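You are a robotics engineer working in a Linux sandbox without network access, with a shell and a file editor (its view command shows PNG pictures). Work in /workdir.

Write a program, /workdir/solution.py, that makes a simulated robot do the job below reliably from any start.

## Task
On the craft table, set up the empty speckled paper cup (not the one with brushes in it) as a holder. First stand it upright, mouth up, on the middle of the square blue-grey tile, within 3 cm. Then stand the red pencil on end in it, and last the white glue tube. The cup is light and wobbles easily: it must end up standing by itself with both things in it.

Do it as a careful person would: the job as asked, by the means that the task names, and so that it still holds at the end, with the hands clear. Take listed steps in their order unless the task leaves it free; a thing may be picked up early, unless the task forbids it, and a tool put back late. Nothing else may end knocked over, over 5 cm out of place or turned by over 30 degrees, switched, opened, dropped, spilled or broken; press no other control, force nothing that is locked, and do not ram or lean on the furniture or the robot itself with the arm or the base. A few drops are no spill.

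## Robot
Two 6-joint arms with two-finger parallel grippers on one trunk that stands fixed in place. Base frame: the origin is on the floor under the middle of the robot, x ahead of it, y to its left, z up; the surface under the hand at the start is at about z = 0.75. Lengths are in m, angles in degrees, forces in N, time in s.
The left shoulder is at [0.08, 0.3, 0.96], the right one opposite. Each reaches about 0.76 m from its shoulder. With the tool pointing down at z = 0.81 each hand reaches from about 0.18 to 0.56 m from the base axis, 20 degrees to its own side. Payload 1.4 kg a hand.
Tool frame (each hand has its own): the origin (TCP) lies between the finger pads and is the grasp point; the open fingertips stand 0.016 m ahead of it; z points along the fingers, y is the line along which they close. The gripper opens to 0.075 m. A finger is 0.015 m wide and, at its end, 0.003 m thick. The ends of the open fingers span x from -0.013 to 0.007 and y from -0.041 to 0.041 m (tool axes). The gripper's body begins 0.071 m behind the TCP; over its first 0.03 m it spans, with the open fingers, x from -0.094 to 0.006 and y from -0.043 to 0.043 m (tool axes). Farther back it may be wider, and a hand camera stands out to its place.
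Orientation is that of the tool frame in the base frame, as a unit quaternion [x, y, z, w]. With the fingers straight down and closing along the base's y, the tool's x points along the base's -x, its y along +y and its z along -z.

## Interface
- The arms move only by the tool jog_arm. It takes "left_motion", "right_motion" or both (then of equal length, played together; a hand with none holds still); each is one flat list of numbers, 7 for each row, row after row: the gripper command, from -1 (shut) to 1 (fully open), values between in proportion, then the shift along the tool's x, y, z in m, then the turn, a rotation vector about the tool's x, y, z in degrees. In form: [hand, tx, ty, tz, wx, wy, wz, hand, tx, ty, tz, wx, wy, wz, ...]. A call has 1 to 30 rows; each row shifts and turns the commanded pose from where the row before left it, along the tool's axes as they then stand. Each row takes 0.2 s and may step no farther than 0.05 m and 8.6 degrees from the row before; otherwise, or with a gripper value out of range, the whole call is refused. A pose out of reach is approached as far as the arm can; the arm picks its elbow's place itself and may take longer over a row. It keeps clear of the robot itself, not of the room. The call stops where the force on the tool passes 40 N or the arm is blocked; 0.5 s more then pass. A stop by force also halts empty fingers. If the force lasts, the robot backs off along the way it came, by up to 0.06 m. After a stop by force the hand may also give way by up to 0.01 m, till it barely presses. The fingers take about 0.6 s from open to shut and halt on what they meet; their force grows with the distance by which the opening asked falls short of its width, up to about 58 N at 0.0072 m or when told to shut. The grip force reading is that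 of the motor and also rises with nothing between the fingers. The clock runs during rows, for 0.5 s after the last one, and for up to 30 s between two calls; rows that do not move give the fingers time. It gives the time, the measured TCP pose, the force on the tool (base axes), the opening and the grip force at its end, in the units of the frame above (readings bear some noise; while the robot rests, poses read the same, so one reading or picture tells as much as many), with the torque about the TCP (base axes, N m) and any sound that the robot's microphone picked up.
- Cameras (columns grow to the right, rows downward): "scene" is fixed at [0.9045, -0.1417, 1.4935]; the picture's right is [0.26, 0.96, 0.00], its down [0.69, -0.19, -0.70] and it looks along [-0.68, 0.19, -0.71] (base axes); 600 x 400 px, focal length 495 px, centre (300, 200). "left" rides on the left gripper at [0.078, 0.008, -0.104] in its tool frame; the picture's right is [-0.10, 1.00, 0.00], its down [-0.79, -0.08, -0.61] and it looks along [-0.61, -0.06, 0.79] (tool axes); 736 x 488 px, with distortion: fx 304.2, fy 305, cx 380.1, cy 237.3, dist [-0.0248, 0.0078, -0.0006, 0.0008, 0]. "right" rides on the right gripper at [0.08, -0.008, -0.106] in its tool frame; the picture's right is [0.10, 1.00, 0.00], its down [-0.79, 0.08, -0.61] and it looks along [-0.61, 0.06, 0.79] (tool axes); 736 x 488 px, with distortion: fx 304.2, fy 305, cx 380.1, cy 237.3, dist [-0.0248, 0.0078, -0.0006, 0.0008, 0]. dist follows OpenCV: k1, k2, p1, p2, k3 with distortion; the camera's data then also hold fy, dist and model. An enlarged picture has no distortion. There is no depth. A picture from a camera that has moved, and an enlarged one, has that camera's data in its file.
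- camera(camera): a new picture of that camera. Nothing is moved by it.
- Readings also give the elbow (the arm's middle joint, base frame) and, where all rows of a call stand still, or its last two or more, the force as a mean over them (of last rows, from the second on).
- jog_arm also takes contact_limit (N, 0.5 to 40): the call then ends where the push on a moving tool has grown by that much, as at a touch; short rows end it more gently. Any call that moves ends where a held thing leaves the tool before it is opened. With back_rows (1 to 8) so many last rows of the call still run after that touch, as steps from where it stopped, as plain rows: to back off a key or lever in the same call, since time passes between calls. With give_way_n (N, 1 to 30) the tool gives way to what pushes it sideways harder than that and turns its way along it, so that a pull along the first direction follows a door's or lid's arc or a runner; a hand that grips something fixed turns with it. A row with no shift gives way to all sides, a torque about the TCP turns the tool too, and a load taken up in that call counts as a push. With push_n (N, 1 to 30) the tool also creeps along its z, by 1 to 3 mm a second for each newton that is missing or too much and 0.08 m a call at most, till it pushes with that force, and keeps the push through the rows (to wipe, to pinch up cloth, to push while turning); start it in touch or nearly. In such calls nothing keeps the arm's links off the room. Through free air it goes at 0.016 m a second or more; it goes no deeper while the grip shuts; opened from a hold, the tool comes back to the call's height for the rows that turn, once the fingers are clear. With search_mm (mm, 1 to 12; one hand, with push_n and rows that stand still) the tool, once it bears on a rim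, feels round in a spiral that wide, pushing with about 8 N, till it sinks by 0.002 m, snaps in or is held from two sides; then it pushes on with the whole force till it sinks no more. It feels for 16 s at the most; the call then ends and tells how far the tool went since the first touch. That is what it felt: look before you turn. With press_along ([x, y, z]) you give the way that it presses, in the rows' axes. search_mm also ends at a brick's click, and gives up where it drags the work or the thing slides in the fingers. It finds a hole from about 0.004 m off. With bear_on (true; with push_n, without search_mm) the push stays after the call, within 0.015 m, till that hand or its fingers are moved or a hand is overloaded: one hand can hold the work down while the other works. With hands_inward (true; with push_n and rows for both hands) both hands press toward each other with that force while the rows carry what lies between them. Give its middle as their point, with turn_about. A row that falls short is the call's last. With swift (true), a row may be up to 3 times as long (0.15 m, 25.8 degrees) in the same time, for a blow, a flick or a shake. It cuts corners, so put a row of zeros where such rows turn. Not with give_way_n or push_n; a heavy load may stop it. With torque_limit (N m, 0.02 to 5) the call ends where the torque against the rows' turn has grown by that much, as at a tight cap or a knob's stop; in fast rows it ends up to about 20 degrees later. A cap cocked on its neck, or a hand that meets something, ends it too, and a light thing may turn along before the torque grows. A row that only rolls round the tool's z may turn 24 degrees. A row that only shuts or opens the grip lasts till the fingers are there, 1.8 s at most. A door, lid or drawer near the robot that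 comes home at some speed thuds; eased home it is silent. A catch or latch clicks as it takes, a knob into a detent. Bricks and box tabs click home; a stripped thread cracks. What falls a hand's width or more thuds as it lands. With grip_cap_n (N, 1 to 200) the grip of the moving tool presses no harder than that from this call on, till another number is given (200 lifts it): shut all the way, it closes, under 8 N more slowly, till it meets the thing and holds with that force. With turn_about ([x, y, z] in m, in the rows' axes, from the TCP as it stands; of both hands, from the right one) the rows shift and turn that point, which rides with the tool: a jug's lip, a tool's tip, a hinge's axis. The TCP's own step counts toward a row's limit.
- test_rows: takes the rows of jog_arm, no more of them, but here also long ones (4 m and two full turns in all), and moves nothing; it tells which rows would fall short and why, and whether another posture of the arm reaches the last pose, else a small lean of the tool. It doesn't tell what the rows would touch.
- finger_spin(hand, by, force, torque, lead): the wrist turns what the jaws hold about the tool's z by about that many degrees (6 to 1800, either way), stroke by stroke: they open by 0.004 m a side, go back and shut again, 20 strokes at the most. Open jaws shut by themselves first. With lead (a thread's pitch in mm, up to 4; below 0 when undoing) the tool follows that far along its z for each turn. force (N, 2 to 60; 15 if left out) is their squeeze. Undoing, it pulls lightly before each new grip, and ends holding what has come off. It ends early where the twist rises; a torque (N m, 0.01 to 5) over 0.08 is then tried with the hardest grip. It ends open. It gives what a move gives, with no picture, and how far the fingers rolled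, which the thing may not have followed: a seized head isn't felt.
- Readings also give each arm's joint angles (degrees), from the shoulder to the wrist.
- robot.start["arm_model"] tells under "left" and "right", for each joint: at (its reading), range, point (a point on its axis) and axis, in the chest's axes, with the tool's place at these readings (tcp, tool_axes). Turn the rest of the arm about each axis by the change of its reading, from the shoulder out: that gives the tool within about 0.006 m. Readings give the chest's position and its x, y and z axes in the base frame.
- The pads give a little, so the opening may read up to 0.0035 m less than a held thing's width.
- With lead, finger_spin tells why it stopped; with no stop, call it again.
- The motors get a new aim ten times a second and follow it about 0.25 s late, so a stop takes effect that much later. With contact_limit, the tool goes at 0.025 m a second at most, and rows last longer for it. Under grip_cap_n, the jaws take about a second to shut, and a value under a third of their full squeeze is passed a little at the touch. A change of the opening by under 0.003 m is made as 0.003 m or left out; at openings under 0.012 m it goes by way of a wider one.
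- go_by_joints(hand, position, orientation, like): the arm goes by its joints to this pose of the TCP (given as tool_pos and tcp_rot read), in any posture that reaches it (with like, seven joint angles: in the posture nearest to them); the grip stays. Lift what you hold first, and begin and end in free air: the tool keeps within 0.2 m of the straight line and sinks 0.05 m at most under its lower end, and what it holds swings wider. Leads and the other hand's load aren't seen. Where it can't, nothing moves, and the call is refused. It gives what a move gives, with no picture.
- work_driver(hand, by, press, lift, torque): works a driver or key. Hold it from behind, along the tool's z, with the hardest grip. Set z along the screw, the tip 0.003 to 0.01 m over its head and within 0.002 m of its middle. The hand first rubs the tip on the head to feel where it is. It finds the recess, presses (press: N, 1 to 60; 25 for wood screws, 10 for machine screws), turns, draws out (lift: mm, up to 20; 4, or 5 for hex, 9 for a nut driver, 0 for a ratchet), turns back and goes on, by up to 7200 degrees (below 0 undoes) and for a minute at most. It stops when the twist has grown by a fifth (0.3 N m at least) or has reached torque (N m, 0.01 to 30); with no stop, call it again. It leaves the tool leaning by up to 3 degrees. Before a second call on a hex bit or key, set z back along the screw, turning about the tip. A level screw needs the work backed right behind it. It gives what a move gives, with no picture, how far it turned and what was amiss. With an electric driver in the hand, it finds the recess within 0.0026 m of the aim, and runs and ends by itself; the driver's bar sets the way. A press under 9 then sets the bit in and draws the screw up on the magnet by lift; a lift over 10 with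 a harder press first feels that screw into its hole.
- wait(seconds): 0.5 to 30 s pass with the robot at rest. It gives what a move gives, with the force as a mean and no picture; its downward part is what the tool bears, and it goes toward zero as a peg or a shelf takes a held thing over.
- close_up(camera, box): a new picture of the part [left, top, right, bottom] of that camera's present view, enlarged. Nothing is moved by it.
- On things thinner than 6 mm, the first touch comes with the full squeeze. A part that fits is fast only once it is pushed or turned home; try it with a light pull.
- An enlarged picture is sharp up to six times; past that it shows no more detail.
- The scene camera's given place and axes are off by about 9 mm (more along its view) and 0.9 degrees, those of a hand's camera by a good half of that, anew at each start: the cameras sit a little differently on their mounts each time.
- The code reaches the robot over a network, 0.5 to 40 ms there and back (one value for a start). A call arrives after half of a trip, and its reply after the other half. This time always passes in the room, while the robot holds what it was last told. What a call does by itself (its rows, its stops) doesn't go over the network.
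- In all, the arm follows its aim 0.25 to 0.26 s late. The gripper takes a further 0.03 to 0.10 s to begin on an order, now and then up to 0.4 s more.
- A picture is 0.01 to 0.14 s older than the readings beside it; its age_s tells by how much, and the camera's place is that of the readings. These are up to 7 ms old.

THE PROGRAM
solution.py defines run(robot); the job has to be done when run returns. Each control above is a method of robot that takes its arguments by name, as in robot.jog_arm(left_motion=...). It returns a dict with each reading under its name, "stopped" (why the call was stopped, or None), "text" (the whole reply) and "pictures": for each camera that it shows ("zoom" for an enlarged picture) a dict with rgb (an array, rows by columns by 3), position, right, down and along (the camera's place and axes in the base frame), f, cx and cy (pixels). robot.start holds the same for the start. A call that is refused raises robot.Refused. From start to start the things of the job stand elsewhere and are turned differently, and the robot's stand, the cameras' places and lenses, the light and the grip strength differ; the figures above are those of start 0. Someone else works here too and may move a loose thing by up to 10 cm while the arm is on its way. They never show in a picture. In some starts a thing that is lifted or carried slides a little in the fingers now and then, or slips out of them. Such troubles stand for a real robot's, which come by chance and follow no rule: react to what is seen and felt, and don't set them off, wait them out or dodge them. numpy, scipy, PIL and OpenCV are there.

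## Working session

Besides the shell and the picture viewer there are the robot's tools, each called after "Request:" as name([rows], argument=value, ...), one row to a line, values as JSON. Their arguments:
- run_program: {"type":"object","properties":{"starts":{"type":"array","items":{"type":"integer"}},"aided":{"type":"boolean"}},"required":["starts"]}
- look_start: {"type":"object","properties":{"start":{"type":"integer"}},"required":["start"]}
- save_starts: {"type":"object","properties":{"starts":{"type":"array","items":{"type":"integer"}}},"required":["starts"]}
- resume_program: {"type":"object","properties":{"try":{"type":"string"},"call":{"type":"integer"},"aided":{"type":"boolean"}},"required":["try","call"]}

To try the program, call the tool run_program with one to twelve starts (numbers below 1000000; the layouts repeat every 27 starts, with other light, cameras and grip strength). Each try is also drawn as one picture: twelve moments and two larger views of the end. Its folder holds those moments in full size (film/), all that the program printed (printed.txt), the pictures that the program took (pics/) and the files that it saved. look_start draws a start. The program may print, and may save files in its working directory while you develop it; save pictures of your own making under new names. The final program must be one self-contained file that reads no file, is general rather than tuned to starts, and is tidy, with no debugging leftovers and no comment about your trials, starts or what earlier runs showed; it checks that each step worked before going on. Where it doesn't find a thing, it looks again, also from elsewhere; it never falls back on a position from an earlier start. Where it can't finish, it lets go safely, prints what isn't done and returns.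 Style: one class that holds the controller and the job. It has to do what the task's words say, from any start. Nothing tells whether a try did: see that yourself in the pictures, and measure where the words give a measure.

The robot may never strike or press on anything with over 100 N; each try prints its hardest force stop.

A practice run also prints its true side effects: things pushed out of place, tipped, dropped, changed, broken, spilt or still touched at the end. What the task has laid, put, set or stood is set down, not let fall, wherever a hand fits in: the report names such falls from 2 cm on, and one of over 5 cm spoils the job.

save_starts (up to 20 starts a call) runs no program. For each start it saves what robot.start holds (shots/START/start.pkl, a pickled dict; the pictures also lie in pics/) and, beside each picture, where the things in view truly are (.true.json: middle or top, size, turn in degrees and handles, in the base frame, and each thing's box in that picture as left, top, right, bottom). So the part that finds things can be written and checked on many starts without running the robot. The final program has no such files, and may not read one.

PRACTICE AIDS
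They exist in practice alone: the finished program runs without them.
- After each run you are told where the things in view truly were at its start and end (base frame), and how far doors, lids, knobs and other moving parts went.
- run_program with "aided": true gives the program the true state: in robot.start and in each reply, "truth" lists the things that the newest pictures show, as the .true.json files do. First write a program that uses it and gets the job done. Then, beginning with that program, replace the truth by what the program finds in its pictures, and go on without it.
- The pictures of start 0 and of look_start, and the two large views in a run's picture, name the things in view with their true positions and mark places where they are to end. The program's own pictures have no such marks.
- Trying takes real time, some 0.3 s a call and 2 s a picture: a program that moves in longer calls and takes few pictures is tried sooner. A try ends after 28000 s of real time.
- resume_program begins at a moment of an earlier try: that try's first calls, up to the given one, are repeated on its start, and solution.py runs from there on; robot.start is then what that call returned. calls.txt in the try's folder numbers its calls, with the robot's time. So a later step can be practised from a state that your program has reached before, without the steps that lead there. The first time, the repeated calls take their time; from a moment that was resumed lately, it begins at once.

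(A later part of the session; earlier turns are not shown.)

View /workdir/runs/038_start510/film.png

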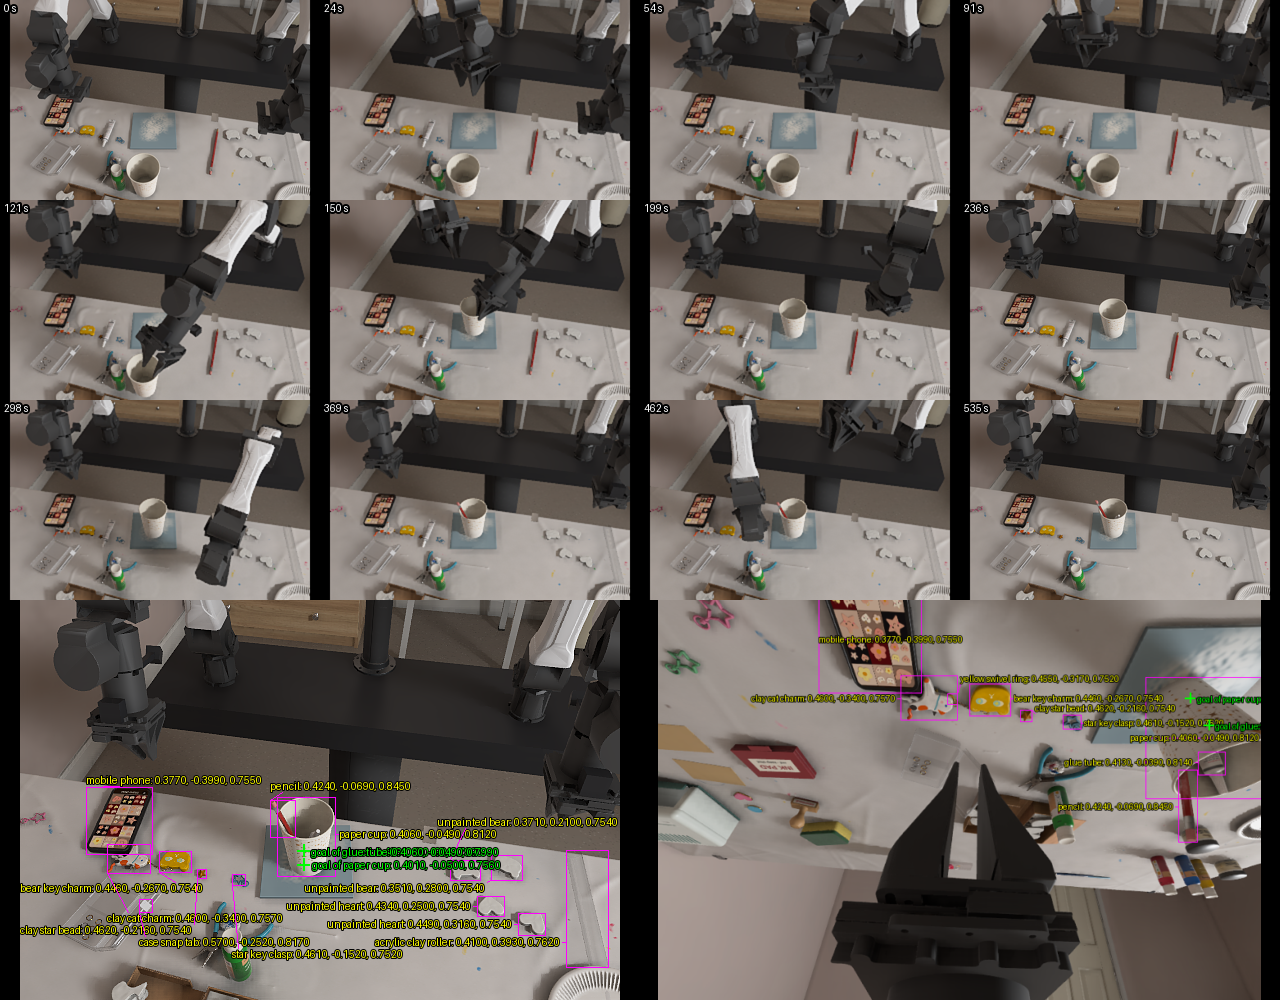

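```bash
cd /workdir; sed -n 60,135p runs/038_start510/calls.txt | cut -c1-170; python3 - <<'E'
from PIL import Image, ImageDraw
import glob
ds=sorted(glob.glob('runs/038_start*'))
W,H=420,300
M=Image.new('RGB',(W*4,H*3))
for i,d in enumerate(ds):
    f=sorted(glob.glob(d+'/film/*'))[-1]
    im=Image.open(f).convert('RGB').crop((150,110,500,360)).resize((W,H),Image.LANCZOS)
    ImageDraw.Draw(im).text((4,4),d[-3:],fill=(255,255,0))
    M.paste(im,((i%4)*W,(i//4)*H))
M.save('/tmp/end038.png')
E
```

```text
60 142.7 s camera
61 145.7 s jog_arm
62 146.8 s wait
63 146.8 s camera
64 148.8 s jog_arm
65 149.8 s jog_arm
66 150.9 s jog_arm
67 151.7 s jog_arm
68 153.0 s jog_arm
69 154.7 s jog_arm
70 155.7 s jog_arm
71 158.7 s jog_arm
72 162.9 s jog_arm
73 162.9 s camera
74 166.9 s jog_arm
75 167.9 s wait
76 167.9 s camera
77 176.7 s jog_arm
78 177.7 s wait
79 177.8 s camera
80 188.4 s jog_arm
81 189.4 s wait
82 189.4 s camera
83 196.5 s jog_arm
84 197.5 s wait
85 198.5 s wait
86 198.6 s camera
87 205.4 s jog_arm
88 206.1 s jog_arm
89 207.2 s wait
90 207.2 s camera
91 208.4 s jog_arm
92 209.2 s jog_arm
93 210.2 s wait
94 210.2 s camera
95 211.6 s jog_arm
96 212.4 s jog_arm
97 213.5 s jog_arm
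98 215.0 s jog_arm
99 217.3 s jog_arm
100 218.9 s jog_arm
101 220.2 s jog_arm
102 223.3 s jog_arm
103 224.3 s wait
104 224.3 s camera
105 227.2 s jog_arm
106 228.5 s jog_arm
107 231.5 s jog_arm
108 236.3 s jog_arm
109 236.3 s camera
110 240.3 s jog_arm
111 241.3 s wait
112 241.4 s camera
113 249.9 s jog_arm
114 250.9 s wait
115 251.0 s camera
116 258.1 s jog_arm
117 262.7 s jog_arm
118 263.7 s wait
119 263.7 s camera
120 270.6 s jog_arm
121 274.4 s jog_arm
122 275.4 s wait
123 275.4 s camera
124 282.7 s jog_arm
125 283.7 s wait
126 283.8 s camera
127 290.4 s jog_arm
128 291.1 s jog_arm
129 292.2 s wait
130 292.2 s camera
131 293.7 s jog_arm
132 294.4 s jog_arm
133 295.2 s jog_arm
134 296.2 s wait
135 296.2 s camera
```

View /tmp/end038.png

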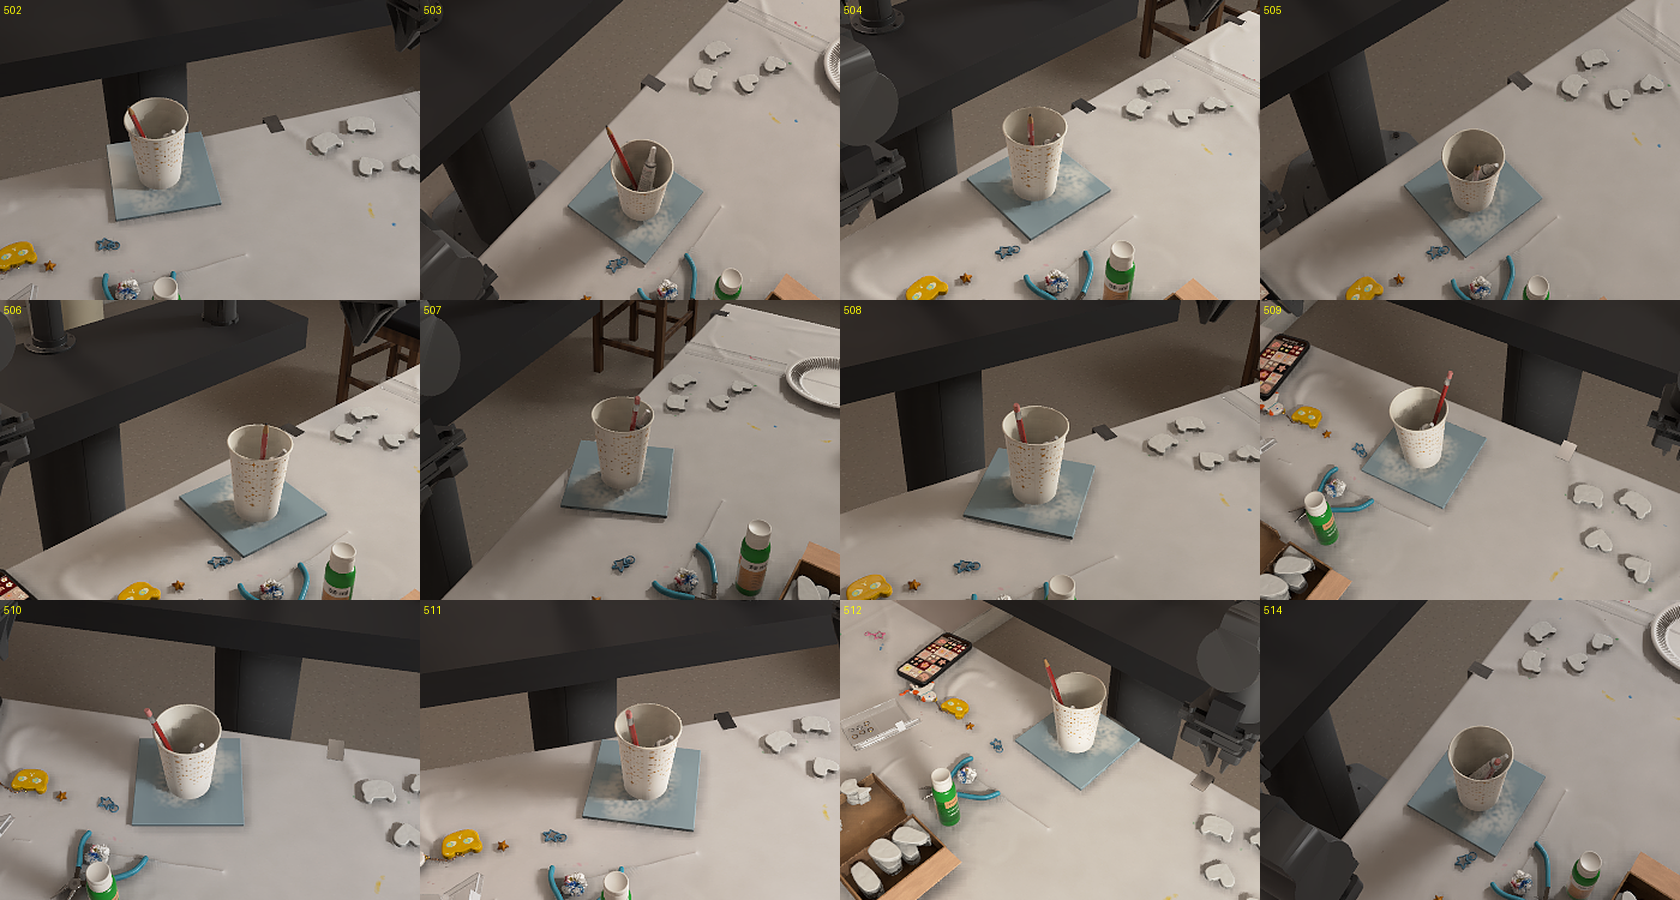

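```bash
cd /workdir; cmp solution.py runs/038_start510/solution.py && echo "same file as tried"; python3 -m py_compile solution.py && echo compiles; grep -nE "^class |^def |^import |^from " solution.py; echo ---; grep -nEi "open\(|pickle|imwrite|\.save|np\.load|truth|debug|trial|earlier run|start [0-9]|TODO|sleep" solution.py; echo ---; grep -n "print(" solution.py; python3 -m pyflakes solution.py 2>&1 | head; sed -n 1,60p solution.py
```

```text
same file as tried
compiles
8:from collections import namedtuple
9:from types import SimpleNamespace
11:import cv2
12:import numpy as np
13:from scipy import ndimage
14:from scipy.optimize import least_squares
15:from scipy.spatial.transform import Rotation
56:def unit(vector):
60:def shift(vector):
67:def turn(vector):
74:def about(axis, degrees):
78:def nudge(six):
82:def frame(position, axes):
86:def rotation_vector(pose):
90:def place(pose):
94:def carry(pose, points):
99:def pointing(position, heading, tilt, roll=0.0):
104:def heading_of(vector):
108:def grid(*axes):
113:def other(hand):
117:def outward(hand):
122:def finger(width, side):
126:def damped_step(rates, miss):
132:def fittest(cost, rows, count):
137:def minimise(cost, seeds, spread, keep=30, rounds=9):
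149:def blur(image, sigma):
153:def ramp(image, none, full):
157:def read_picture(picture):
169:def balance(view):
177:def add_texture(view):
187:def redness(view):
191:def tube_print(view):
199:def speckled_cream(view):
208:def project(lens, eye, points):
213:def pixels_of(view, points):
217:def sample(image, pixels):
225:def from_above(view, image, xs, ys, z):
231:def gripper_mask(view, mount, width, margin):
242:def fingertip_pixels(views, mount):
259:def distance_from(view, points):
266:def bare_cloth(view, thing_points, tile_points):
285:def crowding(maps, points, margin):
296:def level(pose):
301:def tile_outline():
308:def search_tile(view, xs, ys, z):
325:def edge_strength(view, points, pixels, normal):
337:def tile_edges(view, pose, reach):
354:def edge_misses(edges, eye, pose):
358:def fit_tile(view, pose, spread, reaches=(6, 3, 2)):
406:def radius(thing, z, column=2):
410:def skin(thing, rings=9, around=8):
416:def middle(thing, pose):
420:def ends(thing, pose):
424:def end_for_end(thing):
428:def is_upright(pose):
432:def lying(thing, x, y, heading):
438:def gap(thing, pose, points):
446:def rim_hold(side, lean):
451:def cross_hold(height, lean, twist):
456:def either_end(thing, holds, awkward):
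460:def standing_holds(thing):
470:def moving_holds(thing):
480:def surface(thing, eyes, z, part, out=0.0):
491:def likeness(view, thing, shown, sigma, cup=None):
528:def likeliest(found):
535:class CupHolder:
1408:def run(robot):
---
---
191:def tube_print(view):
1312:            print(f"Could not clear the hands away: {trouble}.")
1398:                print(f"Trouble: {trouble}.")
1403:            print("Not done: standing the " + ", the ".join(thing.name for thing in self.missing()) + ".")
1405:            print("Done: the cup stands on the tile with the pencil and the glue tube in it.")
python3.13: No module named pyflakes
"""Stand the speckled paper cup on the tile, then the pencil and the glue tube in the cup.

The arms and cameras are first calibrated on the tile. Things are found by laying their known shapes over the
pictures. Before each step, and at the end, the robot looks at the cup to see how far the job is done.

Poses are 4 x 4 matrices, lengths metres, angles degrees (rotation vectors and joints: radians).
"""
from collections import namedtuple
from types import SimpleNamespace

import cv2
import numpy as np
from scipy import ndimage
from scipy.optimize import least_squares
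from scipy.spatial.transform import Rotation

X, Y, Z = np.eye(3)
DEGREE = np.pi / 180
HANDS = ("left", "right")
JOINTS = [0, 1, 3, 4, 5, 6]  # those of the seven readings that move
ELBOW, LEAST_BEND = 2, 28  # in a straighter arm the joints' friction reads as a great force

TABLE = 0.75
TILE_SIDE, TILE_THICK = 0.15, 0.006
CUP_FLOOR = 0.009
SAFE_HEIGHT = 0.885  # over all that stands on the table
LIFT = 0.028  # how high a thing is carried where its way is clear
ROUNDS = 14  # tries at the job's steps, in all

OPEN, NARROW = 0.075, 0.014  # the gripper's full opening, and one that hides little from its camera
PAD = np.array([0.001, 0, 0.011])  # where a thin thing lies between the fingertips
WRIST_RADIUS = 0.045
SAG = np.array([0, 0.7, 0, 3.5, 2.6, 0]) * DEGREE  # each joint's give per metre of the hand's lever
# A finger's edges as (x, thickness, z) in the tool frame: along its back to the tip, then along its flare.
FINGER = np.array([[7, 24, -56], [7, 19, -37], [7, 14, -25], [7, 9, -13], [7, 5, 0], [7, 2.5, 16], [7, 0, 16],
                   [-2, 0, 16], [-12, 0, 9], [-19, 0, 3], [-29, 0, -13], [-39, 0, -28],
                   [-56, 0, -35], [-73, 0, -43], [-90, 0, -50]]) / 1000
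TIP = 6  # the fingertip's row in FINGER
# A hand camera's place and rotation vector (degrees) in the tool frame.
MOUNT = {"left": ([0.0797, 0.008, -0.106], [-28.46, -31.41, 91.77]),
         "right": ([0.0797, -0.008, -0.106], [-30.53, -27.73, 81.10])}

# Expected errors: of an arm's six joints, its base, its camera's place and turn; of the scene camera.
ARM_SPREAD = np.r_[np.array([0.3, 0.3, 0.3, 3.5, 2, 2]) * DEGREE, 0.002, 0.002, 0.003,
                   0.005, 0.005, 0.007, np.full(3, 0.5 * DEGREE)]
SCENE_SPREAD = np.r_[0.008, 0.008, 0.015, np.full(3, 0.8 * DEGREE)]
# The views of the tile that an arm is calibrated on: distance, tilt, heading, roll.
CALIBRATION_VIEWS = [(0.25, 25, 0, 0), (0.17, 15, 15, -80), (0.17, 15, -15, 80), (0.19, 45, 0, 0)]
# Places that cover the table, for the hands to look at when a thing is missing.
SEARCH_PLACES = [(0.45, 0.17), (0.45, -0.17), (0.6, 0.03), (0.33, 0),
                 (0.62, 0.25), (0.62, -0.25), (0.38, 0.38), (0.38, -0.38)]


# ---------------------------------------------------------------- geometry

def unit(vector):
    return vector / (np.linalg.norm(vector, axis=-1, keepdims=True) + 1e-12)


def shift(vector):
```

```bash
cd /workdir; tail -n 130 solution.py
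```

```text
        self.move(hand, poses[np.argmax(self.solve(hand, poses)[1] > 1)], speed=0.05)

    def pick(self, thing, pose, views):
        """Take a thing so that it can be stood up, laying it down in a handier place first where that is needed."""
        for surcharge in (3, 18, 63):
            plan = self.plan_pick(thing, pose, views, surcharge)
            self.take(thing, plan)
            if plan.spot is None:
                return
            self.bring(plan.spot)
            self.set_down(plan.spot)
            pose, views = self.find(thing, middle(thing, plan.spot))
        raise RuntimeError(f"the {thing.name} does not come to lie so that it can be stood up")

    def put_back(self):
        """Lay the held thing down where it was taken from, or just open the hand if it has been lost."""
        held = self.held
        try:
            self.check_grip()
            self.travel(held.hand, shift(Z * LIFT) @ held.source @ held.grip, speed=0.12)
            self.set_down(held.source)
        except RuntimeError:
            self.held = None
            self.grip(held.hand, held.jaws.opening)

    def clear_away(self):
        """Leave both hands empty and away from the work."""
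        try:
            if self.held:
                self.put_back()
            self.park_both()
        except (RuntimeError, self.robot.Refused) as trouble:
            print(f"Could not clear the hands away: {trouble}.")

    # ------------------------------------------------------------ the job

    def stand_cup(self, pose, views):
        """Stand the cup, with whatever is in it already, on the middle of the tile."""
        contents = self.inside
        self.pick(CUP, pose, views)
        hand, watcher = self.held.hand, other(self.held.hand)
        self.follow_tile()
        self.bring(self.plan_standing())
        if self.follow_tile():
            self.bring(self.plan_standing())
        self.measure_grip([self.look(hand), self.look_at(watcher, place(self.tile) + Z * 0.08, 0.2, 40)])
        standing = self.plan_standing()
        self.move(hand, shift(Z * 0.012) @ standing @ self.held.grip, speed=0.05, within=0.003)
        self.check_grip()
        self.set_down(standing)
        self.cup = shift(place(self.tile))
        moved = self.cup @ np.linalg.inv(pose)
        self.inside = {name: (thing, moved @ was) for name, (thing, was) in contents.items()}

    def stand_in_cup(self, thing):
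        """Take a thing, see with both hands' cameras how it hangs over the cup, and lower it to the cup's floor."""
        self.pick(thing, *self.find(thing))
        hand, watcher = self.held.hand, other(self.held.hand)
        self.look_at(watcher, place(self.cup) + Z * 0.17, 0.19, 48)
        entry, above = self.plan_entry()
        for _ in range(3):
            self.travel(hand, shift(Z * self.lack_of_height(hand, above)) @ above, speed=0.12)
            self.check_grip()
            views = [self.look(hand), self.look(watcher)]
            slid = self.measure_grip(views)
            entry, above = self.plan_entry()
            if slid < 0.012:
                break
        self.find_again(CUP, self.cup, views[1])
        self.move(hand, shift(Z * 0.02) @ above, speed=0.06, within=0.003)
        self.move(hand, shift(Z * 0.04) @ entry, speed=0.06, within=0.002)
        self.jog(hand, self.line(hand, entry, 0.03))
        if self.miss(hand, entry) > 0.012:
            raise RuntimeError(f"the {thing.name} met something on its way into the cup")
        self.move(hand, entry, speed=0.03, within=0.003)
        self.check_grip()
        self.inside[thing.name] = thing, self.tool(hand) @ np.linalg.inv(self.held.grip)
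        self.held = None
        self.grip(hand, self.width(hand) + 0.008)
        self.withdraw(hand)

    def off_centre(self):
        return np.linalg.norm((place(self.cup) - place(self.tile))[:2])

    def take_stock(self):
        """See how far the job is done. Gives the cup's pose and the views of it."""
        self.done = []
        self.park_both()
        self.follow_tile()
        pose, views = self.find(CUP, None if self.cup is None else middle(CUP, self.cup))
        self.cup = pose
        if not is_upright(pose):
            self.inside = {}
            return pose, views
        if PENCIL.name in self.handled:
            self.look_into_cup(views)
        if self.off_centre() < (0.022 if self.inside else 0.014):
            self.done = [CUP.name, *self.inside]
        return pose, views

    def missing(self):
        return [thing for thing in (CUP, PENCIL, TUBE) if thing.name not in self.done]

    def work(self):
        """Do the first step that is not done yet, over and over, till a look shows them all done."""
        for rounds_left in range(ROUNDS, -1, -1):
            try:
                if not self.calibrated:
                    self.calibrate()
                pose, views = self.take_stock()
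                if not self.missing() or not rounds_left:
                    break
                if self.missing()[0] is CUP:
                    self.stand_cup(pose, views)
                else:
                    self.stand_in_cup(self.missing()[0])
                self.setbacks = 0
            except (RuntimeError, ValueError, IndexError, self.robot.Refused) as trouble:
                print(f"Trouble: {trouble}.")
                self.setbacks += 1
                self.clear_away()
        self.clear_away()
        if self.missing():
            print("Not done: standing the " + ", the ".join(thing.name for thing in self.missing()) + ".")
        else:
            print("Done: the cup stands on the tile with the pencil and the glue tube in it.")


def run(robot):
    CupHolder(robot).work()
```

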